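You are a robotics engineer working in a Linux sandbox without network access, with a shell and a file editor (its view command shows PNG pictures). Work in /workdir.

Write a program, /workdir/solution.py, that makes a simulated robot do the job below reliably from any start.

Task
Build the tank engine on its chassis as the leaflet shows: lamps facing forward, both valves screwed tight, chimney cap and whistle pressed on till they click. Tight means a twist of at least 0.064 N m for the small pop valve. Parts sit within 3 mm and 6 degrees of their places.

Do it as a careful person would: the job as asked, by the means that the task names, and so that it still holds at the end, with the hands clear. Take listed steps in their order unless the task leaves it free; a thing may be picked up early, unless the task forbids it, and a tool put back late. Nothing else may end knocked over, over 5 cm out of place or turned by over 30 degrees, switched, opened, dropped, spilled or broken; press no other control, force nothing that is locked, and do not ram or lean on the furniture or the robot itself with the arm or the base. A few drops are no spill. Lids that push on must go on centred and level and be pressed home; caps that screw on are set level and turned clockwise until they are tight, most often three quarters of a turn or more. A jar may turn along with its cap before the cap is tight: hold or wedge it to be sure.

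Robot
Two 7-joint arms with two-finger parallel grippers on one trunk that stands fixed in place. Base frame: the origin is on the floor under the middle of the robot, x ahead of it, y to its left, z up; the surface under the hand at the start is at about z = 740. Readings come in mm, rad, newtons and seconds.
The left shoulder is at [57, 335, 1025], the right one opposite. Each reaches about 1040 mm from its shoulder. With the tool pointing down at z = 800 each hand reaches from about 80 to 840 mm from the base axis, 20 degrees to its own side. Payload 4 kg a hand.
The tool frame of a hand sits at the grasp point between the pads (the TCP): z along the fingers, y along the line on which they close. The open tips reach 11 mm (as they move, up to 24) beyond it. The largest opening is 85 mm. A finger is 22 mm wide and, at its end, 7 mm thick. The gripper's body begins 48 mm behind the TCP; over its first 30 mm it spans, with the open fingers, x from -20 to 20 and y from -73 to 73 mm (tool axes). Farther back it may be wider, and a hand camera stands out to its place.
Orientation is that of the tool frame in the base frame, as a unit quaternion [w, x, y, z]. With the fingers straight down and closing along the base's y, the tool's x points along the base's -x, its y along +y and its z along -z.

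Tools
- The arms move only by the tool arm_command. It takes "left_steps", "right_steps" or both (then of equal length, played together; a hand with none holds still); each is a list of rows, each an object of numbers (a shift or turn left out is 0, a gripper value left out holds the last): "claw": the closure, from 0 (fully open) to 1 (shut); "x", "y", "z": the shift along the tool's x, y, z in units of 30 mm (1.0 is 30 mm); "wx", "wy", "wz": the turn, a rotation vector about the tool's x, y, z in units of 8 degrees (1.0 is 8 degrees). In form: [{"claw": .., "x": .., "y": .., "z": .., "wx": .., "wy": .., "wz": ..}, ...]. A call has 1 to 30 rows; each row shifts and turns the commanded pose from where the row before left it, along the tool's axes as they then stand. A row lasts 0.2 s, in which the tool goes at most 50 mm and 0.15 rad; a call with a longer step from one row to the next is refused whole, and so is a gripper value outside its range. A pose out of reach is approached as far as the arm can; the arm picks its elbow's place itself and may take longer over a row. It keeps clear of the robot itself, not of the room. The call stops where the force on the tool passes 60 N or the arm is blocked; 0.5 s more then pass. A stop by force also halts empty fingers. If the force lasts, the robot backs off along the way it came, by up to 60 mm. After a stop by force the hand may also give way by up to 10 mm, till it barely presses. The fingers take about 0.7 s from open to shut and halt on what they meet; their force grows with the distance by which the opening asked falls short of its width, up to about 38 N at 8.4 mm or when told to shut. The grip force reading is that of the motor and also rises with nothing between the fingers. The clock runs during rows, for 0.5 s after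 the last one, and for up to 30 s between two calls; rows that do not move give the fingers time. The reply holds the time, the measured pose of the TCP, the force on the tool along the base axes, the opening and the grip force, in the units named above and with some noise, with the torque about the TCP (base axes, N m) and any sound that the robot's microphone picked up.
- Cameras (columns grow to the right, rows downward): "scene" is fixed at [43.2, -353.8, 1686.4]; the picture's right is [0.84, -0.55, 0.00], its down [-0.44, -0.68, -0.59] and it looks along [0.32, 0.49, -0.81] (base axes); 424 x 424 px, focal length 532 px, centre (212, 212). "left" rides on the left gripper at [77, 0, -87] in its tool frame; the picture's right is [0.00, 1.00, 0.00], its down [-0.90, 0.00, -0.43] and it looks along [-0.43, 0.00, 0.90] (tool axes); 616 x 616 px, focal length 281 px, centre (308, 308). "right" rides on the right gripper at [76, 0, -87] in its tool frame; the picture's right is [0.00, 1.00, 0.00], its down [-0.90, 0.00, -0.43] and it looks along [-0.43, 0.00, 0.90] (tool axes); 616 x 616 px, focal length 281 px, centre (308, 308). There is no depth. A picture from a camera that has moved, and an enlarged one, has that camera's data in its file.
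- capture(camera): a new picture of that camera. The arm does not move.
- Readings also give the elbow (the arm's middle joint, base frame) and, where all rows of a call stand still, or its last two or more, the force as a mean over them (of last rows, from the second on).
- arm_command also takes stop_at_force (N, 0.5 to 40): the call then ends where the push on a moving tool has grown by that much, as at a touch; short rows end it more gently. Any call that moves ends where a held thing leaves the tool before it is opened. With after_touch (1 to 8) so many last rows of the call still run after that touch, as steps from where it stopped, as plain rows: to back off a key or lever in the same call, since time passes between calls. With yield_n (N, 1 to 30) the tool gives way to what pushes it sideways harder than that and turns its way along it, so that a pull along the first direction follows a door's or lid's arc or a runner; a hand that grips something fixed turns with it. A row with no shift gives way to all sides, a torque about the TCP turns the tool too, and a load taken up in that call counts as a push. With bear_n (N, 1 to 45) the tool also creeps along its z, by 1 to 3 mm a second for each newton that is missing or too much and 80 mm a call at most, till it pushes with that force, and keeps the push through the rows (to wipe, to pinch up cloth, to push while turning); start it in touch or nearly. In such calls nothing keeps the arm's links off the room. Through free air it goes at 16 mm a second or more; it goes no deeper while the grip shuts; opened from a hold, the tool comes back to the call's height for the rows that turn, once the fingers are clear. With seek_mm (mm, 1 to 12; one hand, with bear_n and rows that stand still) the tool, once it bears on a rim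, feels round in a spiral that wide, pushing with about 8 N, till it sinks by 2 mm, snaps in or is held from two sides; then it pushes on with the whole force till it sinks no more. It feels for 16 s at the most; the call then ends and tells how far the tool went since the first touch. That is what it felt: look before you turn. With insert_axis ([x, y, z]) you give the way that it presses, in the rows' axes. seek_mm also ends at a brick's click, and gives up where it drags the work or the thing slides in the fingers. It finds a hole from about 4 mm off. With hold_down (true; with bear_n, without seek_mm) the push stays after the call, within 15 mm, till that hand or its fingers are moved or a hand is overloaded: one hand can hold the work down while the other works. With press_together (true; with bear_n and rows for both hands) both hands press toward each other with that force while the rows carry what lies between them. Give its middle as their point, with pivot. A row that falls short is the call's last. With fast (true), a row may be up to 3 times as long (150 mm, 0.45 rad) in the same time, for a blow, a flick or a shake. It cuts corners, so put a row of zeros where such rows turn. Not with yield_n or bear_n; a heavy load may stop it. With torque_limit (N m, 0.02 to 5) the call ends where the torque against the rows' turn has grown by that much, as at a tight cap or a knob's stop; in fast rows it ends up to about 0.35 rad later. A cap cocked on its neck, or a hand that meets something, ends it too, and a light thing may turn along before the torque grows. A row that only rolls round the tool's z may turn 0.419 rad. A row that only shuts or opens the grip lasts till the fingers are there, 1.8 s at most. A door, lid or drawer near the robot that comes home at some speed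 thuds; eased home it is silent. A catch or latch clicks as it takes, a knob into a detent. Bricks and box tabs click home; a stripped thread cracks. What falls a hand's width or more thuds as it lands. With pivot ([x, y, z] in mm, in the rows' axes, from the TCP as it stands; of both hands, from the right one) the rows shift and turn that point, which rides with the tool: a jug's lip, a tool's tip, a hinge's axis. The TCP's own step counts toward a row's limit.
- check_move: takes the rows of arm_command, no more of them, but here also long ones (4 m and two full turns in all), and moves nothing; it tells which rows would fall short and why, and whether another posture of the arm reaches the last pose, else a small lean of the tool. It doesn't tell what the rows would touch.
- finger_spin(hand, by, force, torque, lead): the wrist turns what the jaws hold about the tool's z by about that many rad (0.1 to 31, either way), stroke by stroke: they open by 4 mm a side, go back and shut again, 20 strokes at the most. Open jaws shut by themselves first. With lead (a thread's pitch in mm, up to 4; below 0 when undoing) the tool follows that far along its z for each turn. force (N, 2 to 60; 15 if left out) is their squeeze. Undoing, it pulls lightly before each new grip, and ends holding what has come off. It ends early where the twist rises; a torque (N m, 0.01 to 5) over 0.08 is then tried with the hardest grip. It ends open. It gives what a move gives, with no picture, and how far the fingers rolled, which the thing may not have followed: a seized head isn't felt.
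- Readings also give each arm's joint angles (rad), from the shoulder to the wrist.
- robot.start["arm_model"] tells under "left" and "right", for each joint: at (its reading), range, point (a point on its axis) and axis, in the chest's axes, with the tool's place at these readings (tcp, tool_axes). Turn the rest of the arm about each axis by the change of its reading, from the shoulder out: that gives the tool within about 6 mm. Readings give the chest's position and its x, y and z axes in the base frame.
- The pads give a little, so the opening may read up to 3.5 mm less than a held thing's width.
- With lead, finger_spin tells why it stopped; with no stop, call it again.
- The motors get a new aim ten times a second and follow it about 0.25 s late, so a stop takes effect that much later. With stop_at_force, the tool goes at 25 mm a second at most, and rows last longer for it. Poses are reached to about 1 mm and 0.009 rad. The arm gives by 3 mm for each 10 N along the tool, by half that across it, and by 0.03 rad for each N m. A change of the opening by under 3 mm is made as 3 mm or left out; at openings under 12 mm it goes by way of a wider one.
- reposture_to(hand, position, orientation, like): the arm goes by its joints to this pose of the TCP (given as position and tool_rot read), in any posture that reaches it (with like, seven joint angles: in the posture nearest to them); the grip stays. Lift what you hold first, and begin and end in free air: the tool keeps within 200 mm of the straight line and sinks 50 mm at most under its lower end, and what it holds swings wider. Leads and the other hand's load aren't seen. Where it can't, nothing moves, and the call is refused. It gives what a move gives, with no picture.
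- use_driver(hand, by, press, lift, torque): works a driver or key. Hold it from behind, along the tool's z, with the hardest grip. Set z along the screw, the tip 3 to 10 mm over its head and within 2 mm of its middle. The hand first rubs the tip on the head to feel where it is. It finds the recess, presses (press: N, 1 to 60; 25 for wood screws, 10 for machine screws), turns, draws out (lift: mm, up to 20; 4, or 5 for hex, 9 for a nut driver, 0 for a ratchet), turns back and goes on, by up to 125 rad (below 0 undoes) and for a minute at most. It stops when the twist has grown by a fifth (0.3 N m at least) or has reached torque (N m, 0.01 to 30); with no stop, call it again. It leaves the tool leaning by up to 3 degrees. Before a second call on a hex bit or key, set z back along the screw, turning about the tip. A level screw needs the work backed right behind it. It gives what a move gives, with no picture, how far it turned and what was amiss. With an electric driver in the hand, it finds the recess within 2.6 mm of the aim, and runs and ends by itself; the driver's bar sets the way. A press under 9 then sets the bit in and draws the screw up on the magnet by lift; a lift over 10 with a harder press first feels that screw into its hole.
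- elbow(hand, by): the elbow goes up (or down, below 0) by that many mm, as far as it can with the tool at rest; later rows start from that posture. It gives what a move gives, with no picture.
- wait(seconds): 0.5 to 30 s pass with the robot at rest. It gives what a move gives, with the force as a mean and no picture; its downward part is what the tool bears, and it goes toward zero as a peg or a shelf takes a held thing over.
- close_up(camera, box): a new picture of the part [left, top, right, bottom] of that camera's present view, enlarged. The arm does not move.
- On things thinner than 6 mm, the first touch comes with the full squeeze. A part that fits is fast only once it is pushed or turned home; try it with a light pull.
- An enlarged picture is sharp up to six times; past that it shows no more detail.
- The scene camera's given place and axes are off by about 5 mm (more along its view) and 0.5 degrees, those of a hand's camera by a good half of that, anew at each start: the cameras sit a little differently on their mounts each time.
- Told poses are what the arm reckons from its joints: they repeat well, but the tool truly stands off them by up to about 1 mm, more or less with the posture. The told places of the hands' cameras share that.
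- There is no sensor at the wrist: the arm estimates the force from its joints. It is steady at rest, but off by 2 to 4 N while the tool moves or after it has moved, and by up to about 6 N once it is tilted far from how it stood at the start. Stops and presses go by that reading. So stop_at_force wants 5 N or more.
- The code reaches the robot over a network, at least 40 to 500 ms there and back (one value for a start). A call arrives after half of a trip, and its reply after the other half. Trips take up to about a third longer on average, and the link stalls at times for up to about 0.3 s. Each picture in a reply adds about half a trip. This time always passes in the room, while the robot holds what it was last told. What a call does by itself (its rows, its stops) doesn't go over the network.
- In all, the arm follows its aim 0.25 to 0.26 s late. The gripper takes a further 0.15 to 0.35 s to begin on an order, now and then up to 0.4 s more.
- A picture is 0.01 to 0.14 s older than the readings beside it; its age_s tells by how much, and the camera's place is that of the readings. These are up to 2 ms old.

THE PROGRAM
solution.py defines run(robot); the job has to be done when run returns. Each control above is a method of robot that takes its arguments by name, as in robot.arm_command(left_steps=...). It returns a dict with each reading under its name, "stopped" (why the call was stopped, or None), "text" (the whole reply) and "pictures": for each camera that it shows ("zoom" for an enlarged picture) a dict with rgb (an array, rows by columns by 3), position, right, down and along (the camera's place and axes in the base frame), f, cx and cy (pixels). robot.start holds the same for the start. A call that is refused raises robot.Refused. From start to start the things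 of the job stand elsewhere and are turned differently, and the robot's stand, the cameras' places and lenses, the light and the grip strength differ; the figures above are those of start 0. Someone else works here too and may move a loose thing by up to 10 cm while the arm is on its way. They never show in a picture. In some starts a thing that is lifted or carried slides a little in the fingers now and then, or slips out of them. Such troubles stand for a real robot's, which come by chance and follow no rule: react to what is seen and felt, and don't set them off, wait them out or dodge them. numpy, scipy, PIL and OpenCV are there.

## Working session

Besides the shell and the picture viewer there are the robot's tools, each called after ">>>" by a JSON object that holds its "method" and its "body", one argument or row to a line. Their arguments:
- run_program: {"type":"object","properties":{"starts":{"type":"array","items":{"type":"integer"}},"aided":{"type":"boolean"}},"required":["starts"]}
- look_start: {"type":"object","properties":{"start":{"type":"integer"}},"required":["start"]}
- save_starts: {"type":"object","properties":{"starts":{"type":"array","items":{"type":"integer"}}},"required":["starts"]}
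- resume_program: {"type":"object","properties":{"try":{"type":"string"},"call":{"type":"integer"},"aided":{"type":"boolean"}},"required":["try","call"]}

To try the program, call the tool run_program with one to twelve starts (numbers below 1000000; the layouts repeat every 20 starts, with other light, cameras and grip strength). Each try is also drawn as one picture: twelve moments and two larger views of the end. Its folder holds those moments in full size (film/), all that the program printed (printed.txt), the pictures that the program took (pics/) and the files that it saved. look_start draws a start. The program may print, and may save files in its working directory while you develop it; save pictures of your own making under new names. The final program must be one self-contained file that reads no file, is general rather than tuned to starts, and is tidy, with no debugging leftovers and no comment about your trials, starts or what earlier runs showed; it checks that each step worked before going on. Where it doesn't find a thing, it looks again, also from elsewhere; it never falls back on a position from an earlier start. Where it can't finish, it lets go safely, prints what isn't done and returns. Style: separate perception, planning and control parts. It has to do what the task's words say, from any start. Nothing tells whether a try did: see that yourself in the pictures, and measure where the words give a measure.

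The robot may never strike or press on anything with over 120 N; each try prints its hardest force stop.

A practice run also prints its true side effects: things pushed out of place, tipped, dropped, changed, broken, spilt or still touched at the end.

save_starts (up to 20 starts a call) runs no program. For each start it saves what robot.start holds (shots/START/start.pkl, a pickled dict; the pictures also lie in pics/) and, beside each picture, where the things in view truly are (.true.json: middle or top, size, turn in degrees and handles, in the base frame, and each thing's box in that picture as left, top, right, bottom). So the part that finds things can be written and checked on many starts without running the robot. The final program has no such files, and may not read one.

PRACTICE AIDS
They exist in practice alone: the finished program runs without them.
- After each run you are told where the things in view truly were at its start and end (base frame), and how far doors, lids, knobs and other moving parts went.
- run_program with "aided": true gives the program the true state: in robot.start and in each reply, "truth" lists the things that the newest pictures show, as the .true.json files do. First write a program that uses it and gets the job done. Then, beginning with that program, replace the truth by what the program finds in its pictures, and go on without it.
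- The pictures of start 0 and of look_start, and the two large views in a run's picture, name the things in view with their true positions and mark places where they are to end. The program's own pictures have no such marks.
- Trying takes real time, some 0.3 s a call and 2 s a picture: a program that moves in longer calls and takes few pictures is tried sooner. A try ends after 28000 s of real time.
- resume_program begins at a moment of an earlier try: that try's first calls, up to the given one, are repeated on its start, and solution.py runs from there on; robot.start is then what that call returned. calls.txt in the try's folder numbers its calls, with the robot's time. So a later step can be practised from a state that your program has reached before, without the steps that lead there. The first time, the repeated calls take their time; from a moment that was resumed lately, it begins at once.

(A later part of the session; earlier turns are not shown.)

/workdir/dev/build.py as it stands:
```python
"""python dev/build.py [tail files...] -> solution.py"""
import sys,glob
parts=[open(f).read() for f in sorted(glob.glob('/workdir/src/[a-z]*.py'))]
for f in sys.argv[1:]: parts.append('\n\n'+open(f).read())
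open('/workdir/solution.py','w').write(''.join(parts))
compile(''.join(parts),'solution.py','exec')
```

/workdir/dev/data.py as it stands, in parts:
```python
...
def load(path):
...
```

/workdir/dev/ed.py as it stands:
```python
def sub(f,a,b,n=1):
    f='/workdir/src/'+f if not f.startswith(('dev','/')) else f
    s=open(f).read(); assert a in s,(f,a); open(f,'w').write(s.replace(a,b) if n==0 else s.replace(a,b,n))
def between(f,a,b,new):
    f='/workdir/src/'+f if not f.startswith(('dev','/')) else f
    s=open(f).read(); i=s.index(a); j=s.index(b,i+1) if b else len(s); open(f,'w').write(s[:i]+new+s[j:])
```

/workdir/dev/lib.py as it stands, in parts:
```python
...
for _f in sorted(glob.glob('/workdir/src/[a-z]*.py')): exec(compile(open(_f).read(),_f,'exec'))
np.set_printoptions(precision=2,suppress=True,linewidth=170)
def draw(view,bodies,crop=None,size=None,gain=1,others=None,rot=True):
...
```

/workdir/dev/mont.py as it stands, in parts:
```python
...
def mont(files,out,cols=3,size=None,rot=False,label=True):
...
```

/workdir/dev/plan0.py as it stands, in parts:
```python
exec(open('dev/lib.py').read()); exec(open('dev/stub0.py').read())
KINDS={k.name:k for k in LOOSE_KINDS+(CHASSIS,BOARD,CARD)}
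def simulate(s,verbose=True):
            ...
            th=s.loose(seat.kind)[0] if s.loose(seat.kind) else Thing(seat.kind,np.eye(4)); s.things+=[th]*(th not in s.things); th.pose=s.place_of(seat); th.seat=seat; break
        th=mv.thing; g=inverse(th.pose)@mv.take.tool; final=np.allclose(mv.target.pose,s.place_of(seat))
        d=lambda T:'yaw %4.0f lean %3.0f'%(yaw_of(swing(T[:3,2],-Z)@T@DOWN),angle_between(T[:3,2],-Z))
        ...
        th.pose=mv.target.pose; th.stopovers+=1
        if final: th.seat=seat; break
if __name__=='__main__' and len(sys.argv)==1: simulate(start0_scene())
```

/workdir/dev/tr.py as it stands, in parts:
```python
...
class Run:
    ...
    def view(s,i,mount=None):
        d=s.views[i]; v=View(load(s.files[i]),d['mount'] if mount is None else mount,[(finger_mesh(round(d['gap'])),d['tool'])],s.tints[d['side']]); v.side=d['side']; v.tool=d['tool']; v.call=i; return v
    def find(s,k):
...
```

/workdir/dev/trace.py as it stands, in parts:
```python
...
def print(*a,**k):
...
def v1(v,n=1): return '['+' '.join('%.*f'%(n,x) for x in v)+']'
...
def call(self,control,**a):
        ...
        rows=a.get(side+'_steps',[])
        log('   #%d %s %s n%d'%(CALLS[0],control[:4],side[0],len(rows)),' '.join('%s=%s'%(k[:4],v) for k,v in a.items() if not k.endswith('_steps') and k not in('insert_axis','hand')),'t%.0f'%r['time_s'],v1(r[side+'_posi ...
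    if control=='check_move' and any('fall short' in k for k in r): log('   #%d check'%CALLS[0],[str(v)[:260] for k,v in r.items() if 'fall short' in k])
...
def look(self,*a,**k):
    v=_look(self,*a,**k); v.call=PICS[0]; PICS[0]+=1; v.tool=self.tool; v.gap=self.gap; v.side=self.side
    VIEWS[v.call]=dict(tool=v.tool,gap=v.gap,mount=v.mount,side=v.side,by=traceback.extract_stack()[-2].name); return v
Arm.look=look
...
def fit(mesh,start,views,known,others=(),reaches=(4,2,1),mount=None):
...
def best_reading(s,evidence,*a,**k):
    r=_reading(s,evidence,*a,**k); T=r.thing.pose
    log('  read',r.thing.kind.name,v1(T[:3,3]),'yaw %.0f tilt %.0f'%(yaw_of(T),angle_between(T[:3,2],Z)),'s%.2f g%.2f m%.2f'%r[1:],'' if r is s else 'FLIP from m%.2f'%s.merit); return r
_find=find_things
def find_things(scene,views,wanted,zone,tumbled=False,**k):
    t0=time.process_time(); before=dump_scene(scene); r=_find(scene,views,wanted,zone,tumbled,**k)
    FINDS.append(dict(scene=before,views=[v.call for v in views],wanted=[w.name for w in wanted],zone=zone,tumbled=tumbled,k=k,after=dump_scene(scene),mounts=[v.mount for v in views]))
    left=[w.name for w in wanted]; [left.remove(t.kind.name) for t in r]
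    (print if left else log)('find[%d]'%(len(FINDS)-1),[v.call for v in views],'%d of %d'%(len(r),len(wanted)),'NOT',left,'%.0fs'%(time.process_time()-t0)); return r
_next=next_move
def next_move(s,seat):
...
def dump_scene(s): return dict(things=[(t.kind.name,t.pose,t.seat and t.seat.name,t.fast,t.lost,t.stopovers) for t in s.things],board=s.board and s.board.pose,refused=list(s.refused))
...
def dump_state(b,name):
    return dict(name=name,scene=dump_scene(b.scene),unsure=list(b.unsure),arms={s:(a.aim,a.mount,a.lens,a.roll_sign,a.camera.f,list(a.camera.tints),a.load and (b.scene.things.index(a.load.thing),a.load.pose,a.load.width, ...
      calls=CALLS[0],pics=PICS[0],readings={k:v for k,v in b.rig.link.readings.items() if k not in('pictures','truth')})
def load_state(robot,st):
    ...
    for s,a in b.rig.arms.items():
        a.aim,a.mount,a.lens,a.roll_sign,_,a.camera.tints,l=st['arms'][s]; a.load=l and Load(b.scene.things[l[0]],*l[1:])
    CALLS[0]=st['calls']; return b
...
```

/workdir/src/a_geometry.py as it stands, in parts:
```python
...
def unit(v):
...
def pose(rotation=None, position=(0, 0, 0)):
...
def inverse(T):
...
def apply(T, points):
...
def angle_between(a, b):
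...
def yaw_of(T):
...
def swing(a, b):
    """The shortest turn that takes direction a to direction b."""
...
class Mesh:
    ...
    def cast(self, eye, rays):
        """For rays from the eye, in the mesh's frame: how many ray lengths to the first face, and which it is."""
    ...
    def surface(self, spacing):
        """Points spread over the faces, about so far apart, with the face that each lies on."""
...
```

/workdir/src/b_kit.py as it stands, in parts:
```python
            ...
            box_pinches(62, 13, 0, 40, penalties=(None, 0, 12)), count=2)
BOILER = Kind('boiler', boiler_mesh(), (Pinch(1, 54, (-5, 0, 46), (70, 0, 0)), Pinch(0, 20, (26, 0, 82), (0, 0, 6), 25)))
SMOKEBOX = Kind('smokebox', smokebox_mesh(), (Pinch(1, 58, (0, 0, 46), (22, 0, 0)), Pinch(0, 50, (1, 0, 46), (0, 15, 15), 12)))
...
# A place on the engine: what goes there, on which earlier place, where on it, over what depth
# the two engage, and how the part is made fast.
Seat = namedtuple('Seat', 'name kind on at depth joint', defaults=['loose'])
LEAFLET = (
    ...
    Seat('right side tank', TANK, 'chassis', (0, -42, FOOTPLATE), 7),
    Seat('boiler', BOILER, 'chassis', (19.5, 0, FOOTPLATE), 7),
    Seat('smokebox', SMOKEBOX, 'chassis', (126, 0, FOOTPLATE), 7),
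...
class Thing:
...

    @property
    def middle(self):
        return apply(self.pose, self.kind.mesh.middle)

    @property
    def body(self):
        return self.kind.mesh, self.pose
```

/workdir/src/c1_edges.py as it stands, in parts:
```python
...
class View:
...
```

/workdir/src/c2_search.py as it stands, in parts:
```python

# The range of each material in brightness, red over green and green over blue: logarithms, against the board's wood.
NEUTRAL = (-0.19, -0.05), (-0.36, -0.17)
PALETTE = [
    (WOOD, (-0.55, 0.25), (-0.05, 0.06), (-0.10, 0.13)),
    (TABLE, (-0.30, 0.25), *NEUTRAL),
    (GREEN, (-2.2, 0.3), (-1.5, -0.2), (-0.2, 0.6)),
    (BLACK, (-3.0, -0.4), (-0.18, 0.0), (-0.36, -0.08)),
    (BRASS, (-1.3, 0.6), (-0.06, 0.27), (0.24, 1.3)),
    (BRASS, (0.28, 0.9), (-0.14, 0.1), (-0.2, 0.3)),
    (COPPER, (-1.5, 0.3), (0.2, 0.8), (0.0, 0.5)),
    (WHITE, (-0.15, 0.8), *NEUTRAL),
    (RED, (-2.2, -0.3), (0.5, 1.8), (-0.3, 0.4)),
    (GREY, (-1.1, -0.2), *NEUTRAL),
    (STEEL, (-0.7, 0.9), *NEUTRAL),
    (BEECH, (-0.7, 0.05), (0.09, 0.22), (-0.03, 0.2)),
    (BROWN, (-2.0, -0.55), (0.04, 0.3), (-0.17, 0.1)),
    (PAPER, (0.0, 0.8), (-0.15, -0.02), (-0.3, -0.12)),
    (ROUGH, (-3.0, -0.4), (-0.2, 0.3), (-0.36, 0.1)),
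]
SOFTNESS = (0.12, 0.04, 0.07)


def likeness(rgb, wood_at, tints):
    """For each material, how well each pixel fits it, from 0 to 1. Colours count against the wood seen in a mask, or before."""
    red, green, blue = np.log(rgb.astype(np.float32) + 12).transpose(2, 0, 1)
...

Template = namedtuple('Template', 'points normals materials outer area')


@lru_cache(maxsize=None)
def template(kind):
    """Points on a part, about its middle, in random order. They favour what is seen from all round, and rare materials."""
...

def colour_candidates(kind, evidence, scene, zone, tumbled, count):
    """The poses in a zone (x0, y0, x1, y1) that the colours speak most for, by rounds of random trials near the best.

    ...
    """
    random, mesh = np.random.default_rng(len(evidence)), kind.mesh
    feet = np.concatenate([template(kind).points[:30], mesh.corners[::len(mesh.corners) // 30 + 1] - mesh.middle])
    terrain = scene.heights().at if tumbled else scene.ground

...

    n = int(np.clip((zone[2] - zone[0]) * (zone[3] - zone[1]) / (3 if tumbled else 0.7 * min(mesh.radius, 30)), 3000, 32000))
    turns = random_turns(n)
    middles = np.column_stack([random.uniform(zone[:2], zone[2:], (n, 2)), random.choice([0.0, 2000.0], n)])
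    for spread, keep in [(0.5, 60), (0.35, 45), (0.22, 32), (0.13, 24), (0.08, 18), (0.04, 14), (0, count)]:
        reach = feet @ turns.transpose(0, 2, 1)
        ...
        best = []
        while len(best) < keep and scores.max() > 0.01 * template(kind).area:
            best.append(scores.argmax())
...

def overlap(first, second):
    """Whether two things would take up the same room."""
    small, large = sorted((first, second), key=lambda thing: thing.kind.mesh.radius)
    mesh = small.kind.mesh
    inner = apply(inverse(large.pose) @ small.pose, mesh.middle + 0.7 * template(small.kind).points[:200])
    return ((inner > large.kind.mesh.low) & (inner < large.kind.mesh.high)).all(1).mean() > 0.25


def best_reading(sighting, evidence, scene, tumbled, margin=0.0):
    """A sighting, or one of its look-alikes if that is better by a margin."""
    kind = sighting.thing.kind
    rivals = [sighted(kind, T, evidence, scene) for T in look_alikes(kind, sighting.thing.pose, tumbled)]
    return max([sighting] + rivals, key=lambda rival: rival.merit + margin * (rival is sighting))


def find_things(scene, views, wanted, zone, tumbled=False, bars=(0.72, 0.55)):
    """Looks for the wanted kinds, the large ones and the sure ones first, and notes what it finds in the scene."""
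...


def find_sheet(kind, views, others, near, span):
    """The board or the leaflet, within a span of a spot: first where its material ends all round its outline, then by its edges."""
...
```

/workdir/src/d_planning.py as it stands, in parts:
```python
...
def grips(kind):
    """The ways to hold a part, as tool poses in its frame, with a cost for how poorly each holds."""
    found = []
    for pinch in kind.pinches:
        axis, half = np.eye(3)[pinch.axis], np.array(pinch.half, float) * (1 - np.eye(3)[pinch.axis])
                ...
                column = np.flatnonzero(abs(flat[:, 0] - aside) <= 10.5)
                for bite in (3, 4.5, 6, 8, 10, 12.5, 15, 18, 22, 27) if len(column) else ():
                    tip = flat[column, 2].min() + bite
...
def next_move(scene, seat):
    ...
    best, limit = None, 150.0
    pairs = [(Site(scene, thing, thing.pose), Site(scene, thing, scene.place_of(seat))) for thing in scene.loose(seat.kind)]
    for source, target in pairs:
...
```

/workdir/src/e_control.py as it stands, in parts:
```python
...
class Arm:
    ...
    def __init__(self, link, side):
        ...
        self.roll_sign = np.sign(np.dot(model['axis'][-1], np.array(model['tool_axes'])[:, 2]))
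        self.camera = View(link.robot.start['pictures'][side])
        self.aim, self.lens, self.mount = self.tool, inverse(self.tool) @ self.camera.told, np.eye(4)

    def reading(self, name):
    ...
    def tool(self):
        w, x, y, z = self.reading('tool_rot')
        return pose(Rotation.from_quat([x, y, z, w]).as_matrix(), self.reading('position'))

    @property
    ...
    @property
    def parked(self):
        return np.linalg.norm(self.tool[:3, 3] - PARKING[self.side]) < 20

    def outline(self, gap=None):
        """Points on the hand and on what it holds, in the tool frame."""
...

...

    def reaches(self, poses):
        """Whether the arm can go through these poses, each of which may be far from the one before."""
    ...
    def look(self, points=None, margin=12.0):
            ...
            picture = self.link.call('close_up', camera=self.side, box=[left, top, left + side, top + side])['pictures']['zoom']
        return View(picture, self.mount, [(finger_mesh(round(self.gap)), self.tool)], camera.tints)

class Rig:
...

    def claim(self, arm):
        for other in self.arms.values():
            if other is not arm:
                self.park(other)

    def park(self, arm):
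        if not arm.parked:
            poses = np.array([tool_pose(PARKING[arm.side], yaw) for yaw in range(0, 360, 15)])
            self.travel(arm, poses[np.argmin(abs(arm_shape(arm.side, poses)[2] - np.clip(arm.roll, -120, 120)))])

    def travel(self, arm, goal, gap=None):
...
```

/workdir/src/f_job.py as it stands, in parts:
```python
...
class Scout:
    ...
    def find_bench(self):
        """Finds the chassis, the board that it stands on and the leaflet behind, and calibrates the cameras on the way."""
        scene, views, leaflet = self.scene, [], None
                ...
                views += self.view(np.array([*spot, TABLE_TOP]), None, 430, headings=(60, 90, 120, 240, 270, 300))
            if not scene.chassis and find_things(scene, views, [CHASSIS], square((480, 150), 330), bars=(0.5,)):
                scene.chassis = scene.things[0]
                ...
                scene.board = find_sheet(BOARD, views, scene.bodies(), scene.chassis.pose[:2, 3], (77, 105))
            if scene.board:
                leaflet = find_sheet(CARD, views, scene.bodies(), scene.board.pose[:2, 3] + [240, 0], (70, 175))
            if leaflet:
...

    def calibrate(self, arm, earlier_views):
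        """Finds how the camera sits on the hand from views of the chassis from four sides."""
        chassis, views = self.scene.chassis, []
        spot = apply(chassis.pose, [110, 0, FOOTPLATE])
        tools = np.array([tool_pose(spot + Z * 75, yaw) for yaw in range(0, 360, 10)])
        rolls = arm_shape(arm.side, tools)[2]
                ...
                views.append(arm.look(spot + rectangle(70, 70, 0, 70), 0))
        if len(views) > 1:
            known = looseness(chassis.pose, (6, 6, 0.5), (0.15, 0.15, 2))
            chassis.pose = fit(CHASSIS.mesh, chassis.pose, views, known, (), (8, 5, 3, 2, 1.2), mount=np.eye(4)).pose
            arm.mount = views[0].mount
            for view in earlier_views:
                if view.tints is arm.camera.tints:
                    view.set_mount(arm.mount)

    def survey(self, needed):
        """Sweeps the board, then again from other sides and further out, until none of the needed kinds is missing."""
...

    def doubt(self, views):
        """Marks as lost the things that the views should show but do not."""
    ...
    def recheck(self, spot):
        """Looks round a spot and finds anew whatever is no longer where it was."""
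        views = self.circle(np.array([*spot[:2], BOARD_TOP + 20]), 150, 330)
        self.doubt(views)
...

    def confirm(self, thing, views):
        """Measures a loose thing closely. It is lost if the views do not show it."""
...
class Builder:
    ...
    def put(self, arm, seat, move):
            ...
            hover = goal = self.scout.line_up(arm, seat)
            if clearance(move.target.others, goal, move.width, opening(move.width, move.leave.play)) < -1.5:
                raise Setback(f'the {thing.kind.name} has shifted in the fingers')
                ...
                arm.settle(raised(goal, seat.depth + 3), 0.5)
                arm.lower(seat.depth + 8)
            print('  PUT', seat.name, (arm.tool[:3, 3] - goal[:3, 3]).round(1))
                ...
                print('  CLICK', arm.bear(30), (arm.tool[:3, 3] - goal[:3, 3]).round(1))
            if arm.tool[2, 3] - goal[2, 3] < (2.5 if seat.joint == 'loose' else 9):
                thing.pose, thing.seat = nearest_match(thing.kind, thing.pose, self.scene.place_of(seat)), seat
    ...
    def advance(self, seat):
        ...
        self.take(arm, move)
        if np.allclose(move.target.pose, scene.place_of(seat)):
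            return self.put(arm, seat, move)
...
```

```bash
cd /workdir; python - <<'EOF'
exec(open('/workdir/dev/ed.py').read())
between('c2_search.py','PALETTE = [','SOFTNESS','''PALETTE = [
    (WOOD, (-0.85, 0.25), (-0.05, 0.06), (-0.10, 0.10)),
    (TABLE, (-0.30, 0.25), *NEUTRAL),
    (GREEN, (-2.2, 0.3), (-1.5, -0.2), (-0.2, 0.6)),
    (GREEN, (-1.3, -0.25), (-0.2, 0.02), (0.18, 0.42)),
    (BLACK, (-3.0, -0.4), (-0.18, 0.0), (-0.36, -0.08)),
    (BLACK, (-3.0, -1.25), (-0.1, 0.06), (-0.2, 0.03)),
    (BRASS, (-1.3, 0.6), (0.0, 0.33), (0.24, 1.3)),
    (BRASS, (-0.2, 0.6), (-0.06, 0.1), (0.24, 1.3)),
    (BRASS, (0.28, 0.9), (-0.14, 0.1), (-0.2, 0.3)),
    (COPPER, (-1.5, 0.3), (0.2, 0.8), (-0.05, 0.5)),
    (WHITE, (-0.15, 0.8), *NEUTRAL),
    (WHITE, (-0.75, 0.0), (-0.08, 0.06), (-0.17, 0.05)),
    (RED, (-2.2, -0.3), (0.5, 1.8), (-0.3, 0.4)),
    (GREY, (-1.1, -0.2), *NEUTRAL),
    (STEEL, (-0.9, 0.9), (-0.19, 0.0), (-0.36, -0.1)),
    (BEECH, (-1.3, 0.05), (0.09, 0.25), (-0.03, 0.22)),
    (BROWN, (-2.0, -0.55), (0.04, 0.3), (-0.17, 0.1)),
    (PAPER, (0.0, 0.8), (-0.15, -0.02), (-0.3, -0.12)),
    (ROUGH, (-3.0, -0.4), (-0.2, 0.3), (-0.36, 0.1)),
]
''')
sub('c2_search.py',"logarithms, against the board's wood.\n","logarithms, against the board's wood.\n# Further lines for a material cover its highlights and its sides, which mirror the wood.\n")
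between('c2_search.py','def find_things','def find_sheet','''def find_things(scene, views, wanted, zone, tumbled=False, bar=0.8):
    """Looks for the wanted kinds, the large ones first, and notes in the scene those that it is sure of.

    Gives the leads to the rest: the sightings that fell short, the best first.
    """
    evidence, wanted = [Evidence(view, scene.known()) for view in views], list(wanted)
    for effort in (1, 2):
        leads = []
        for kind in sorted(set(wanted), key=lambda kind: (-template(kind).area, kind.name)):
            candidates = [thing.pose for thing in scene.things if thing.kind is kind and thing.lost]
            candidates += colour_candidates(kind, evidence, scene, zone, False, 4 * effort + 2 * wanted.count(kind))
            candidates += colour_candidates(kind, evidence, scene, zone, True, 5 + 3 * effort) if tumbled else []
            for sighting in sorted((sighted(kind, T, evidence, scene) for T in candidates), key=lambda sighting: -sighting.merit):
                if kind not in wanted or any(overlap(sighting.thing, other) for other in scene.known(scene.board, scene.chassis)):
                    continue
                if sighting.merit > bar - 0.25:
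                    sighting = best_reading(sighting, evidence, scene, tumbled)
                if sighting.merit > bar:
                    wanted.remove(kind)
                    scene.note(sighting.thing)
                    for item in evidence:
                        item.add(sighting.thing)
                else:
                    leads.append(sighting)
    return sorted((lead for lead in leads if lead.thing.kind in wanted and lead.merit > 0.4), key=lambda lead: -lead.merit)


''')
between('c2_search.py','def overlap','def best_reading','''def overlap(first, second):
    """Whether two things would take up the same room: a good share of the smaller lies deep under the skin of the larger."""
    small, large = sorted((first, second), key=lambda thing: thing.kind.mesh.radius)
    mesh = small.kind.mesh
    if np.linalg.norm(small.middle - large.middle) > mesh.radius + large.kind.mesh.radius:
        return False
    inner = apply(inverse(large.pose) @ small.pose, mesh.middle + 0.7 * template(small.kind).points[:60])
    skin, faces = large.kind.mesh.surface(3.0)
    nearest = np.linalg.norm(inner[:, None] - skin, axis=2).argmin(1)
    return (((inner - skin[nearest]) * large.kind.mesh.normals[faces[nearest]]).sum(1) < 0.5).mean() > 0.35


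''')
# arms
sub('e_control.py',"""        self.camera = View(link.robot.start['pictures'][side])
        self.aim, self.lens, self.mount = self.tool, inverse(self.tool) @ self.camera.told, np.eye(4)
""","""        self.camera, self.posture = View(link.robot.start['pictures'][side]), list(self.reading('joint angles'))
        self.offset, self.mount = np.zeros(3), np.eye(4)      # corrections to the told places of the tool and the camera
        self.aim, self.lens = self.tool, inverse(self.tool) @ self.camera.told
""")
sub('e_control.py',"self.reading('position'))\n","self.reading('position') + self.offset)\n")
sub('e_control.py','''    def outline(self, gap=None):''','''    @property
    def twisted(self):
        """Whether the joints at the shoulder or in the forearm have crept toward their stops."""
        swivel, lift, upper_arm, _, forearm, _, _ = self.reading('joint angles')
        return max(abs(swivel), abs(upper_arm), abs(forearm)) > 1.9 or lift < -0.25

    def outline(self, gap=None):''')
sub('e_control.py','''    def reaches(self, poses):''','''    def untwist(self):
        """Takes the posture nearest to the first one, leaving the tool where it is."""
        self.link.call('reposture_to', hand=self.side, position=self.reading('position'), orientation=self.reading('tool_rot'),
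                       like=self.posture[:-1] + list(self.reading('joint angles')[-1:]))
        self.aim = self.tool

    def reaches(self, poses):''')
sub('e_control.py',"return View(picture, self.mount, [","picture = dict(picture, position=picture['position'] + self.offset)\n        return View(picture, self.mount, [")
between('e_control.py','    def claim','    def park','''    def claim(self, arm):
        """Parks the other arm, and gives this one an easy posture if it has lost that."""
        for other in self.arms.values():
            if other is not arm:
                self.park(other)
        if arm.twisted:
            self.park(arm)
            arm.untwist()

''')
between('f_job.py','        if len(views) > 1:','    def survey','''        if len(views) > 1:
            known = looseness(chassis.pose, (6, 6, 0.5), (0.15, 0.15, 2))
            seen = fit(CHASSIS.mesh, chassis.pose, views, known, (), (8, 5, 3, 2, 1.2), mount=np.eye(4)).pose
            if first:
                chassis.pose = seen
            arm.offset, arm.mount = apply(chassis.pose, front) - apply(seen, front), views[0].mount
            arm.aim = shift(*arm.offset) @ arm.aim

''')
sub('f_job.py','''    def calibrate(self, arm, earlier_views):
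        """Finds how the camera sits on the hand from views of the chassis from four sides."""
        chassis, views = self.scene.chassis, []
        spot = apply(chassis.pose, [110, 0, FOOTPLATE])
''','''    def calibrate(self, arm, first):
        """Finds how the camera sits on the hand from four views of the chassis. The second arm adopts the first one's frame."""
        chassis, views, front = self.scene.chassis, [], (110, 0, FOOTPLATE)
        spot = apply(chassis.pose, front)
''')
between('f_job.py','            if not scene.chassis and find_things','            if scene.board:\n','''            if not scene.chassis:
                find_things(scene, views, [CHASSIS], square((480, 150), 330), bar=0.5)
                scene.chassis = next(iter(scene.things), None)
                for k, arm in enumerate(sorted(self.rig.arms.values(), key=lambda arm: arm.parked) if scene.chassis else ()):
                    self.calibrate(arm, k == 0)
            if scene.chassis:
                for view, arm in itertools.product(views, self.rig.arms.values()):
                    if view.tints is arm.camera.tints:
                        view.set_mount(arm.mount)
                scene.board = find_sheet(BOARD, views, scene.bodies(), scene.chassis.pose[:2, 3], (77, 105))
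''')
between('f_job.py','    def survey','    def doubt','''    def search(self, views, zone, tumbled):
        """Looks in the views for what is missing, and follows the leads with close views."""
        scene, followed = self.scene, []
        self.doubt(views)
        for lead in find_things(scene, views, scene.missing(), zone, tumbled):
            kind, spot = lead.thing.kind, lead.thing.middle
            before = [np.linalg.norm(other.middle - spot) for other in followed if other.kind is kind]
            if kind in scene.missing() and len(before) < 3 and min(before, default=np.inf) > 25:
                followed.append(lead.thing)
                close = self.circle(spot, kind.mesh.radius + 35, 185 + 1.3 * kind.mesh.radius)
                find_things(scene, close, [kind], square(spot, 30), tumbled, bar=0.72)

    def survey(self, needed):
        """Sweeps the board, then again from other sides and further out, until none of the needed kinds is missing."""
        scene = self.scene
        for margin, slant in [(28, 0), (28, -20), (120, 12)]:
            half = BOARD.mesh.high[:2] + margin
            zone = np.concatenate([scene.board.pose[:2, 3] - half, scene.board.pose[:2, 3] + half])
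            self.search(self.sweep(zone, slant), zone, slant != 0 or any(thing.lost for thing in scene.things))
            if not set(needed) & set(scene.missing()):
                break

''')
between('f_job.py','        views = self.circle(np.array([*spot[:2], BOARD_TOP + 20]), 150, 330)','    def confirm','''        self.search(self.circle(np.array([*spot[:2], BOARD_TOP + 20]), 160, 330), square(spot, 150), True)

''')
# boiler drop
sub('b_kit.py','''# the two engage, and how the part is made fast.
Seat = namedtuple('Seat', 'name kind on at depth joint', defaults=['loose'])''','''# the two engage, how the part is made fast, and how far short of home the fingers must let it go.
Seat = namedtuple('Seat', 'name kind on at depth joint drop', defaults=['loose', 0.0])''')
sub('b_kit.py',"(19.5, 0, FOOTPLATE), 7)","(19.5, 0, FOOTPLATE), 7, drop=3.0)")
sub('b_kit.py',"Pinch(1, 54, (-5, 0, 46), (70, 0, 0)), Pinch(0, 20, (26, 0, 82), (0, 0, 6), 25))","Pinch(1, 54, (-5, 0, 46), (22, 0, 0)), Pinch(0, 20, (26, 0, 82), (0, 0, 6), 25))")
sub('d_planning.py',"0.3 * np.linalg.norm(lever) \\","heft * np.linalg.norm(lever) \\")
sub('d_planning.py',"""    found = []
    for pinch in kind.pinches:""","""    found, heft = [], max(0.3, kind.mesh.radius / 120)
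    for pinch in kind.pinches:""")
sub('d_planning.py',"Site(scene, thing, scene.place_of(seat))) for thing in scene.loose(seat.kind)]","Site(scene, thing, shift(z=seat.drop) @ scene.place_of(seat)))\n             for thing in scene.loose(seat.kind)]")
sub('d_planning.py',"(3, 4.5, 6, 8, 10, 12.5, 15, 18, 22, 27)","(3, 4.5, 6, 7, 8, 10, 12.5, 15, 18, 22, 27)")
sub('f_job.py',"if np.allclose(move.target.pose, scene.place_of(seat)):","if np.allclose(move.target.pose, raised(scene.place_of(seat), seat.drop)):")
sub('f_job.py',"if clearance(move.target.others, goal,","if clearance(move.target.others, raised(goal, seat.drop),")
sub('f_job.py',"arm.lower(seat.depth + 8)","arm.lower(seat.depth + 3 - (seat.drop - 0.5 if seat.drop else -5))")
sub('f_job.py',"< (2.5 if seat.joint == 'loose' else 9)","< (max(2.5, seat.drop + 1.2) if seat.joint == 'loose' else 9)")
sub('dev/trace.py',"'g',r[side+'_finger_gap']","'q'+v1(r[side+'_joint angles'])*(len(rows)>5 and len(a)==1 or not rows),'g',r[side+'_finger_gap']")
between('dev/trace.py','def find_things','_next=','''def find_things(scene,views,wanted,zone,tumbled=False,**k):
    t0=time.process_time(); before=dump_scene(scene); old=list(scene.known()); r=_find(scene,views,wanted,zone,tumbled,**k)
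    FINDS.append(dict(scene=before,views=[v.call for v in views],wanted=[w.name for w in wanted],zone=zone,tumbled=tumbled,k=k,after=dump_scene(scene),mounts=[v.mount for v in views]))
    left=[w.name for w in wanted]; [left.remove(t.kind.name) for t in scene.known() if t not in old]
    (print if left else log)('find[%d]'%(len(FINDS)-1),'views %d-%d'%(views[0].call,views[-1].call),'of %d'%len(wanted),'NOT',left,'leads',[(l.thing.kind.name,v1(l.thing.middle,0),round(l.merit,2)) for l in r[:3]],'%.0fs'%(time.process_time()-t0)); return r
''')
sub('dev/trace.py',"list(a.camera.tints),a.load and (b.scene.things.index(a.load.thing),a.load.pose,a.load.width,a.load.source))","list(a.camera.tints),a.load and (b.scene.things.index(a.load.thing),a.load.pose,a.load.width,a.load.source),a.offset,a.posture)")
sub('dev/trace.py',"a.camera.tints,l=st","a.camera.tints,l,a.offset,a.posture=st")
sub('dev/trace.py',"mount=v.mount,side=v.side,","mount=v.mount,side=v.side,offset=self.offset,")
sub('dev/tr.py',"v=View(load(s.files[i]),","p=load(s.files[i]); p['position']=p['position']+d.get('offset',0); v=View(p,")
EOF
cat > /tmp/a.py <<'EOF'
exec(open('/workdir/dev/tr.py').read()); exec(open('dev/plan0.py').read().split('\n',2)[2].split('if __name__')[0])
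r=Run('012'); c=[l['pose'] for l in r.log if l['by']=='calibrate']; off=apply(c[0],[110,0,73])-apply(c[1],[110,0,73]); print(off)
for i,d in r.views.items():
    if d['side']=='right': d['offset']=off
s,views,w,zone,_=r.find(1); s.chassis.pose=c[0]
_r=best_reading
def best_reading(x,*a):
    y=_r(x,*a); print(y.thing.kind.name,y.thing.middle.round(),'s%.2f g%.2f m%.2f'%y[1:],'' if y is x else 'flip'); return y
t0=time.time(); print(find_things(s,views,w,zone),s.missing(),time.time()-t0)
simulate(s)
EOF
python /tmp/a.py
```

```text
[ 0.47 -2.22  0.18]
boiler [506. 205. 795.] s0.61 g0.68 m0.95 
bunker [521. 525. 773.] s0.56 g0.90 m1.01 
roof [ 493. -203.  762.] s0.68 g0.80 m1.08 
smokebox [270.  68. 792.] s0.59 g0.48 m0.83 
side tank [319. 500. 772.] s0.67 g0.87 m1.11 
side tank [379. 500. 772.] s0.58 g0.81 m0.99 
coal [443. 512. 758.] s0.57 g0.88 m1.01 
rack [511.  47. 754.] s0.58 g0.61 m0.88 
dome cover [541. -32. 765.] s0.70 g0.91 m1.16 
chimney [321. -13. 767.] s0.51 g0.70 m0.86 
sandbox [452. -76. 761.] s0.70 g0.75 m1.07 
sandbox [428.  -3. 761.] s0.61 g0.75 m0.98 
chimney cap [ 580. -108.  746.] s0.73 g0.91 m1.19 
lamp [277. 146. 761.] s0.60 g0.61 m0.91 
lamp [284. -13. 761.] s0.50 g0.58 m0.79 
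lamp [284. -13. 761.] s0.50 g0.58 m0.79 flip
valve [490. -57. 756.] s0.52 g0.87 m0.96 
valve [489.  26. 756.] s0.47 g0.85 m0.90 
whistle [253. -38. 755.] s0.55 g0.75 m0.93 
filler lid [262. 438. 754.] s0.39 g0.87 m0.83 
filler lid [282. 507. 754.] s0.39 g0.87 m0.83 
lamp [284. -13. 761.] s0.50 g0.58 m0.79 
lamp [284. -13. 761.] s0.50 g0.58 m0.79 flip
[Sighting(thing=Thing(kind=Kind(name='lamp', mesh=<__main__.Mesh object at 0x7f9312b92450>, pinches=(Pinch(axis=1, width=np.float64(14.0), middle=(0.0, 0, 9.5), half=(np.float64(7.0), np.float64(7.0), np.float64(9.5)), penalty=0), Pinch(axis=0, width=16, middle=(1, 0, 11), half=(0, 5, 5), penalty=8)), folds=1, count=2, standing=True), pose=array([[  0.3 ,   0.95,   0.  , 283.78],
       [ -0.95,   0.3 ,  -0.  , -11.02],
       [ -0.  ,  -0.  ,   1.  , 748.68],
       [  0.  ,   0.  ,   0.  ,   1.  ]]), seat=None, fast=False, lost=False, stopovers=0), support=0.496416963017343, gain=0.5847801053241045, merit=0.7888070156793953), Sighting(thing=Thing(kind=Kind(name='lamp', mesh=<__main__.Mesh object at 0x7f9312b92450>, pinches=(Pinch(axis=1, width=np.float64(14.0), middle=(0.0, 0, 9.5), half=(np.float64(7.0), np.float64(7.0), np.float64(9.5)), penalty=0), Pinch(axis=0, width=16, middle=(1, 0, 11), half=(0, 5, 5), penalty=8)), folds=1, count=2, standing=True), pose=array([[  0.3 ,   0.95,   0.  , 283.78],
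       [ -0.95,   0.3 ,  -0.  , -11.02],
       [ -0.  ,  -0.  ,   1.  , 748.69],
       [  0.  ,   0.  ,   0.  ,   1.  ]]), seat=None, fast=False, lost=False, stopovers=0), support=0.49605026523429596, gain=0.582243866887688, merit=0.7871721986781399), Sighting(thing=Thing(kind=Kind(name='cab', mesh=<__main__.Mesh object at 0x7f9312b30e20>, pinches=(Pinch(axis=0, width=np.float64(56.0), middle=(0.0, 0, 44.0), half=(np.float64(28.0), np.float64(54.0), np.float64(44.0)), penalty=0),), folds=2, count=1, standing=True), pose=array([[  0.99,  -0.03,  -0.1 , 584.4 ],
       [  0.02,   0.99,  -0.12, 388.69],
       [  0.1 ,   0.12,   0.99, 747.48],
       [  0.  ,   0.  ,   0.  ,   1.  ]]), seat=None, fast=False, lost=False, stopovers=0), support=0.32451256095158915, gain=0.30007061624298015, merit=0.4745478690730792), Sighting(thing=Thing(kind=Kind(name='cab', mesh=<__main__.Mesh object at 0x7f9312b30e20>, pinches=(Pinch(axis=0, width=np.float64(56.0), middle=(0.0, 0, 44.0), half=(np.float64(28.0), np.float64(54.0), np.float64(44.0)), penalty=0),), folds=2, count=1, standing=True), pose=array([[  1.  ,  -0.  ,  -0.02, 524.17],
       [ -0.  ,   0.98,  -0.18, 352.12],
       [  0.02,   0.18,   0.98, 742.85],
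       [  0.  ,   0.  ,   0.  ,   1.  ]]), seat=None, fast=False, lost=False, stopovers=0), support=0.3144465541147634, gain=0.19801009584473997, merit=0.4134516020371334)] [Kind(name='cab', mesh=<__main__.Mesh object at 0x7f9312b30e20>, pinches=(Pinch(axis=0, width=np.float64(56.0), middle=(0.0, 0, 44.0), half=(np.float64(28.0), np.float64(54.0), np.float64(44.0)), penalty=0),), folds=2, count=1, standing=True), Kind(name='lamp', mesh=<__main__.Mesh object at 0x7f9312b92450>, pinches=(Pinch(axis=1, width=np.float64(14.0), middle=(0.0, 0, 9.5), half=(np.float64(7.0), np.float64(7.0), np.float64(9.5)), penalty=0), Pinch(axis=0, width=16, middle=(1, 0, 11), half=(0, 5, 5), penalty=8)), folds=1, count=2, standing=True)] 44.57395672798157
  left side tank      left cost   9.4 w 26.0 take[ 2.9 p4.0 yaw  -90 lean  15] leave[ 4.2 p4.0 yaw  -92 lean  15] tip [ 5.6 -0.  30.6]  3.2s 
  right side tank     left cost  11.0 w 26.0 take[ 8.3 p4.0 yaw   90 lean   0] leave[ 0.8 p4.0 yaw   88 lean   0] tip [-0.  0. 33.]  0.1s 
  >boiler             left cost  23.7 w 54.0 take[13.0 p2.5 yaw   90 lean   0] leave[ 0.8 p4.0 yaw   88 lean   0] tip [ 1.7  0.  41.5]  1.9s [382. 217. 871.]
  >boiler            right cost  10.2 w 54.0 take[ 0.2 p4.0 yaw  -92 lean   0] leave[ 0.2 p4.0 yaw  -92 lean   0] tip [ 1.7  0.  41.5]  0.2s [382. 217. 871.]
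  >boiler            right cost  10.2 w 54.0 take[ 0.2 p4.0 yaw  -92 lean   0] leave[ 0.2 p4.0 yaw  -92 lean   0] tip [ 1.7  0.  41.5]  0.2s [382. 217. 871.]
  >boiler            right cost  10.2 w 54.0 take[ 0.2 p4.0 yaw  -92 lean   0] leave[ 0.2 p4.0 yaw  -92 lean   0] tip [ 1.7  0.  41.5]  0.2s [382. 217. 871.]
  smokebox            left cost  23.3 w 58.0 take[ 2.5 p4.0 yaw   84 lean  15] leave[17.0 p4.0 yaw  -92 lean  15] tip [-0.8  0.  36.6]  2.8s Traceback (most recent call last):
  File "/tmp/a.py", line 10, in <module>
    simulate(s)
    ~~~~~~~~^^^
  File "<string>", line 5, in simulate
  File "/workdir/src/d_planning.py", line 432, in next_move
    pairs = [(Site(scene, thing, thing.pose), Site(scene, thing, shift(z=seat.drop) @ scene.place_of(seat)))
                                                                                      ~~~~~~~~~~~~~~^^^^^^
  File "/workdir/src/d_planning.py", line 158, in place_of
    return self.holder(seat.on).pose @ shift(*seat.at)
           ^^^^^^^^^^^^^^^^^^^^^^^^^
AttributeError: 'NoneType' object has no attribute 'pose'
```

```bash
cd /workdir; python - <<'EOF'
exec(open('/workdir/dev/ed.py').read())
between('c2_search.py','Template = ','@lru_cache(maxsize=None)\ndef rests','''Template = namedtuple('Template', 'points normals materials hull area')
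COMPASS = np.array([[math.cos(a), math.sin(a)] for a in np.arange(10) * np.pi / 5])


@lru_cache(maxsize=None)
def template(kind):
    """Points on a part, about its middle, in random order. They favour what is seen from all round, and rare materials."""
    mesh, random, hits = kind.mesh, np.random.default_rng(0), []
    ways = unit(random.normal(size=(60, 3)))
    for way in ways:
        eye = mesh.middle + 20 * mesh.radius * way
        aims = random.uniform(-1, 1, (300, 2)) @ swing(Z, way)[:3, :2].T * mesh.radius + mesh.middle
        reach, face = mesh.cast(eye, aims - eye)
        hits.append(np.column_stack([eye + (aims - eye)[face >= 0] * reach[face >= 0, None] - mesh.middle, face[face >= 0]]))
    hits = np.concatenate(hits)
    materials = mesh.colours[hits[:, 3].astype(int)]
    odds = np.bincount(materials)[materials] ** -0.4
    chosen = hits[random.choice(len(hits), 600, replace=False, p=odds / odds.sum())]
    points, faces = chosen[:, :3], chosen[:, 3].astype(int)
    hull = mesh.corners[np.unique((mesh.corners @ np.concatenate([ways[:20], -ways[:20]]).T).argmax(0))] - mesh.middle
    return Template(points, mesh.normals[faces], mesh.colours[faces], hull, 16 * mesh.radius ** 2 * len(hits) / (60 * 300))


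def halo(kind, turns, middles, item):
    """For parts in many poses: on what share of a line round their outline their main material shows in a view."""
    shape = template(kind)
    hull = middles[:, None] + shape.hull @ turns.transpose(0, 2, 1)
    outermost = (item.view.project(hull)[0] @ COMPASS.T).argmax(1)
    ring = np.take_along_axis(hull, outermost[..., None], 1) + (4 + 0.08 * kind.mesh.radius) * COMPASS @ item.view.axes[:, :2].T
    steps = np.roll(ring, 1, 1) - ring
    lengths = np.linalg.norm(steps @ item.view.axes[:, :2], axis=2)
    shown = sum(np.maximum(item.gains(ring + t * steps, np.bincount(shape.materials).argmax())[0], 0) for t in (0.25, 0.75)) / 2
    return (shown * lengths).sum(1) / lengths.sum(1)


def colour_scores(kind, turns, middles, evidence, count, strict=1.0):
    """For parts in many poses: the area (mm2) in a view that their colours explain anew, and that as a share of it all.

    The same colours just outside a part's outline count against it, as far as the score is strict.
    """
    points, normals, materials = (values[:count] for values in template(kind)[:3])
    total, weight, views = np.zeros((3, len(turns)))
    for item in evidence:
        pixels, depths = item.view.project(middles)
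        near = np.flatnonzero(item.view.within(pixels, -0.5 * kind.mesh.radius * item.view.f / depths[:, None]))
        facing = np.maximum(np.einsum('ni,nij->nj', unit(item.view.eye - middles[near]), turns[near]) @ normals.T, 0)
        gains, seen = item.gains(middles[near, None] + points @ turns[near].transpose(0, 2, 1), materials)
        gains, seen = (gains * facing).sum(1), (seen * facing).sum(1)
        hopeful = near[gains > 0]
        total[near] += gains
        total[hopeful] -= 0.7 * strict * halo(kind, turns[hopeful], middles[hopeful], item) * seen[gains > 0]
        weight[near] += seen
        views[near] += seen / np.maximum(facing.sum(1), 1e-6)
    return total / np.maximum(views, 1) * template(kind).area / len(points), total / np.maximum(weight, 0.1 * len(points))


''')
sub('c2_search.py','tumbled=False, bar=0.8)','tumbled=False, bar=0.78)')
sub('b_kit.py',"drop=3.0","drop=5.0")
sub('b_kit.py',"and how far short of home the fingers must let it go.","and how far short of home the fingers may have to let it go.")
sub('f_job.py',"arm.lower(seat.depth + 3 - (seat.drop - 0.5 if seat.drop else -5))","arm.lower(seat.depth + 8)")
sub('f_job.py',"< (max(2.5, seat.drop + 1.2) if seat.joint == 'loose' else 9)","< (3 if seat.joint == 'loose' else 9)")
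sub('dev/lib.py',"np.set_printoptions","Kind.__repr__=lambda k:k.name; Thing.__repr__=lambda t:'%s%s'%(t.kind.name,t.middle.round())\nnp.set_printoptions")
sub('dev/plan0.py',"np.allclose(mv.target.pose,s.place_of(seat))","np.allclose(mv.target.pose,raised(s.place_of(seat),seat.drop))")
sub('dev/plan0.py',"if final: th.seat=seat; break","if final: th.pose=s.place_of(seat); th.seat=seat; break")
EOF
sed -i 's/^simulate(s)/simulate(s) if len(sys.argv)>1 else 0/' /tmp/a.py; python /tmp/a.py 1
```

```text
[ 0.47 -2.22  0.18]
boiler [506. 205. 795.] s0.61 g0.69 m0.95 flip
bunker [521. 525. 773.] s0.56 g0.94 m1.03 
roof [ 493. -203.  762.] s0.68 g0.88 m1.12 
smokebox [270.  68. 792.] s0.59 g0.61 m0.90 
side tank [319. 500. 772.] s0.67 g0.88 m1.11 
side tank [379. 500. 772.] s0.58 g0.89 m1.02 
coal [443. 512. 758.] s0.57 g0.88 m1.01 
rack [511.  47. 754.] s0.58 g0.62 m0.89 
dome cover [541. -32. 765.] s0.71 g0.94 m1.18 
chimney [321. -13. 767.] s0.51 g0.79 m0.91 
sandbox [452. -76. 761.] s0.70 g0.77 m1.08 
sandbox [428.  -3. 761.] s0.60 g0.76 m0.98 
chimney cap [ 580. -108.  746.] s0.73 g0.93 m1.20 
lamp [277. 146. 761.] s0.60 g0.62 m0.91 
lamp [284. -13. 761.] s0.50 g0.60 m0.80 
valve [490. -57. 756.] s0.52 g0.89 m0.97 
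valve [489.  26. 756.] s0.47 g0.85 m0.90 
whistle [253. -38. 755.] s0.55 g0.75 m0.93 
filler lid [262. 438. 754.] s0.40 g0.87 m0.84 
filler lid [282. 507. 754.] s0.40 g0.86 m0.83 
[Sighting(thing=cab[581. 386. 793.], support=0.3240969575522399, gain=0.23429415818879568, merit=0.4412440366466377)] [cab] 34.51364493370056
  left side tank      left cost   9.4 w 26.0 take[ 2.9 p4.0 yaw  -90 lean  15] leave[ 4.2 p4.0 yaw  -92 lean  15] tip [ 5.6  0.  30.6]  3.7s 
  right side tank     left cost  11.1 w 26.0 take[ 8.3 p4.0 yaw   90 lean   0] leave[ 0.8 p4.0 yaw   88 lean   0] tip [ 0. -0. 33.]  0.1s 
  boiler              left cost  20.9 w 54.0 take[16.7 p2.5 yaw   90 lean   0] leave[ 2.1 p4.0 yaw   88 lean   0] tip [ 1.7  0.  39. ]  1.5s 
  smokebox            left cost  23.3 w 58.0 take[ 2.5 p4.0 yaw   84 lean  15] leave[17.0 p4.0 yaw  -92 lean  15] tip [-0.8 -0.  36.6]  1.9s 
  rear valve          left cost  76.1 w 16.2 take[27.9 p2.5 yaw  158 lean   0] leave[28.8 p4.0 yaw  -77 lean  90] tip [ 2.6 -1.5 22.4]  6.1s 
  >valve              left cost  59.5 w 33.0 take[29.2 p2.5 yaw  168 lean   0] leave[ 0.1 p4.0 yaw  135 lean   0] tip [ 7.5  6.  16.5]  5.2s [518. 166. 756.]
  front valve         left cost  50.2 w 16.2 take[10.1 p4.0 yaw   45 lean  45] leave[18.1 p4.0 yaw   73 lean  45] tip [-2.6  1.5 12.7]  1.5s 
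  left filler lid     left cost  31.2 w 18.0 take[ 2.3 p4.0 yaw -141 lean  15] leave[ 9.2 p4.0 yaw  178 lean  15] tip [ 0.3 -0.3  6.8]  1.2s 
  right filler lid    left cost  45.7 w 18.0 take[ 8.0 p4.0 yaw -149 lean  15] leave[18.0 p4.0 yaw   -2 lean  15] tip [-0.5 -0.   6.8]  1.4s 
  dome cover          left cost   0.3 w 29.0 take[ 0.0 p4.0 yaw  120 lean   0] leave[ 0.1 p4.0 yaw  133 lean   0] tip [ 0. -0.  5.]  0.2s 
  chimney             left cost   1.4 w 20.0 take[ 0.6 p4.0 yaw   49 lean   0] leave[ 0.3 p4.0 yaw  118 lean   0] tip [-0.  0. 12.]  0.3s 
  chimney cap        right cost   7.1 w 25.0 take[ 3.0 p4.0 yaw -176 lean   0] leave[ 1.1 p4.0 yaw  -92 lean   0] tip [2.7 0.  4. ]  0.3s 
  bunker              left cost   3.0 w 44.0 take[ 1.6 p4.0 yaw  -90 lean   1] leave[ 0.1 p4.0 yaw  178 lean   0] tip [ 0.  0. 35.]  1.0s 
  coal                left cost   5.3 w 20.0 take[ 4.0 p4.0 yaw  -90 lean   0] leave[ 0.1 p4.0 yaw  178 lean   0] tip [ 0.  0. 12.]  0.7s 
   cab NONE 0.0s []
  roof                left cost  21.7 w 24.0 take[ 6.0 p4.0 yaw  -45 lean  24] leave[ 4.7 p4.0 yaw  178 lean  30] tip [-10.    3.1  24.3]  1.5s 
  whistle            right cost  61.5 w 12.6 take[ 4.4 p4.0 yaw  -79 lean   0] leave[33.5 p4.0 yaw   28 lean  90] tip [ 3.   0.  23.9]  2.0s 
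  left lamp           left cost   8.4 w 14.0 take[ 2.8 p4.0 yaw  107 lean  15] leave[ 3.5 p4.0 yaw   88 lean  15] tip [ 3.8  0.  12.6]  1.8s 
  right lamp          left cost  10.0 w 14.0 take[ 4.7 p4.0 yaw   61 lean  30] leave[ 4.6 p4.0 yaw   88 lean  30] tip [3.2 0.  9.7]  0.5s 
  left sandbox        left cost  10.1 w 24.0 take[ 2.5 p4.0 yaw   92 lean  15] leave[ 5.0 p4.0 yaw  178 lean  15] tip [0.  7.7 6.4]  3.5s 
  right sandbox       left cost  15.4 w 24.0 take[ 2.6 p4.0 yaw   80 lean  15] leave[10.3 p4.0 yaw   -2 lean  15] tip [0.  7.7 6.4]  2.0s 
```

```bash
cd /workdir; cat > /tmp/a.py <<'EOF'
exec(open('/workdir/dev/tr.py').read())
r=Run('012'); s=r.scene(0); _,views,w,zone,_=r.find(1); cab=s.loose(CAB)[0]; T=cab.pose
ev=[Evidence(v,s.known(cab)) for v in views]
for c in (36,100,220,600): print(c,colour_scores(CAB,T[None,:3,:3],cab.middle[None],ev,c),template(CAB).area)
print([halo(CAB,T[None,:3,:3],cab.middle[None],e) for e in ev[6:]],np.bincount(template(CAB).materials))
for U in colour_candidates(CAB,ev,s,zone,False,6): print(apply(U,CAB.mesh.middle),yaw_of(U),angle_between(U[:3,2],Z),colour_scores(CAB,U[None,:3,:3],apply(U,CAB.mesh.middle)[None],ev,220))
ims=[]
for e in ev[8:11]:
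    n=e.size[0]; e.gains(cab.middle[None],GREEN); g=(e.layers[GREEN]-e.explained).reshape(n,n); ims+=[np.repeat((128+127*g[...,None]).astype('u1'),3,2)]
mont(ims+[e.view.rgb[::2,::2].copy() for e in ev[8:11]],'/tmp/m.png',3)
EOF
python /tmp/a.py
```

```text
36 (array([1070.62]), array([0.47])) 40263.584
100 (array([1672.61]), array([0.59])) 40263.584
220 (array([1819.16]), array([0.59])) 40263.584
600 (array([2374.18]), array([0.65])) 40263.584
[array([0.]), array([0.]), array([0.]), array([0.]), array([0.]), array([0.])] [  0   0 558   0  42]
[524.63 377.24 793.  ] -0.0799889523110713 0.0 (array([2947.83]), array([0.83]))
[576.75 384.74 793.97] 0.09978273548197815 1.2987001902064055 (array([2854.38]), array([0.55]))
[523.34 328.34 793.  ] -1.5525057433335812 0.0 (array([1308.98]), array([0.39]))
```

```bash
cd /workdir; python - <<'EOF'
exec(open('/workdir/dev/ed.py').read())
sub('c2_search.py','def colour_candidates(kind, evidence, scene, zone, tumbled, count):','def colour_candidates(kind, evidence, scene, zone, tumbled, effort):')
sub('c2_search.py','random, mesh = np.random.default_rng(len(evidence)), kind.mesh','random, mesh, shape = np.random.default_rng(effort), kind.mesh, template(kind)')
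sub('c2_search.py','feet = np.concatenate([template(kind).points[:30], mesh.corners[::len(mesh.corners) // 30 + 1] - mesh.middle])','feet = np.concatenate([shape.points[:30], shape.hull])')
sub('c2_search.py','n = int(np.clip((zone[2]','n = effort * int(np.clip((zone[2]')
sub('c2_search.py','[(0.5, 60), (0.35, 45), (0.22, 32), (0.13, 24), (0.08, 18), (0.04, 14), (0, count)]','[(0.5, 40), (0.35, 30), (0.22, 22), (0.13, 16), (0.08, 12), (0.04, 10), (0, 3 + kind.count + 2 * tumbled)]')
sub('c2_search.py','while len(best) < keep and scores.max() > 0.01 * template(kind).area:','while len(best) < keep * (1 + effort) / 2 and scores.max() > 0.01 * shape.area:')
sub('c2_search.py','''            candidates += colour_candidates(kind, evidence, scene, zone, False, 4 * effort + 2 * wanted.count(kind))
            candidates += colour_candidates(kind, evidence, scene, zone, True, 5 + 3 * effort) if tumbled else []
''','''            for anyhow in {False, tumbled}:
                candidates += colour_candidates(kind, evidence, scene, zone, anyhow, effort)
''')
sub('c2_search.py','for effort in (1, 2):','for effort in (1, 3):')
sub('f_job.py','square(spot, 30), tumbled','square(spot, 20 + kind.mesh.radius), tumbled')
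EOF
python dev/build.py dev/trace.py
```

```text
(no output)
```

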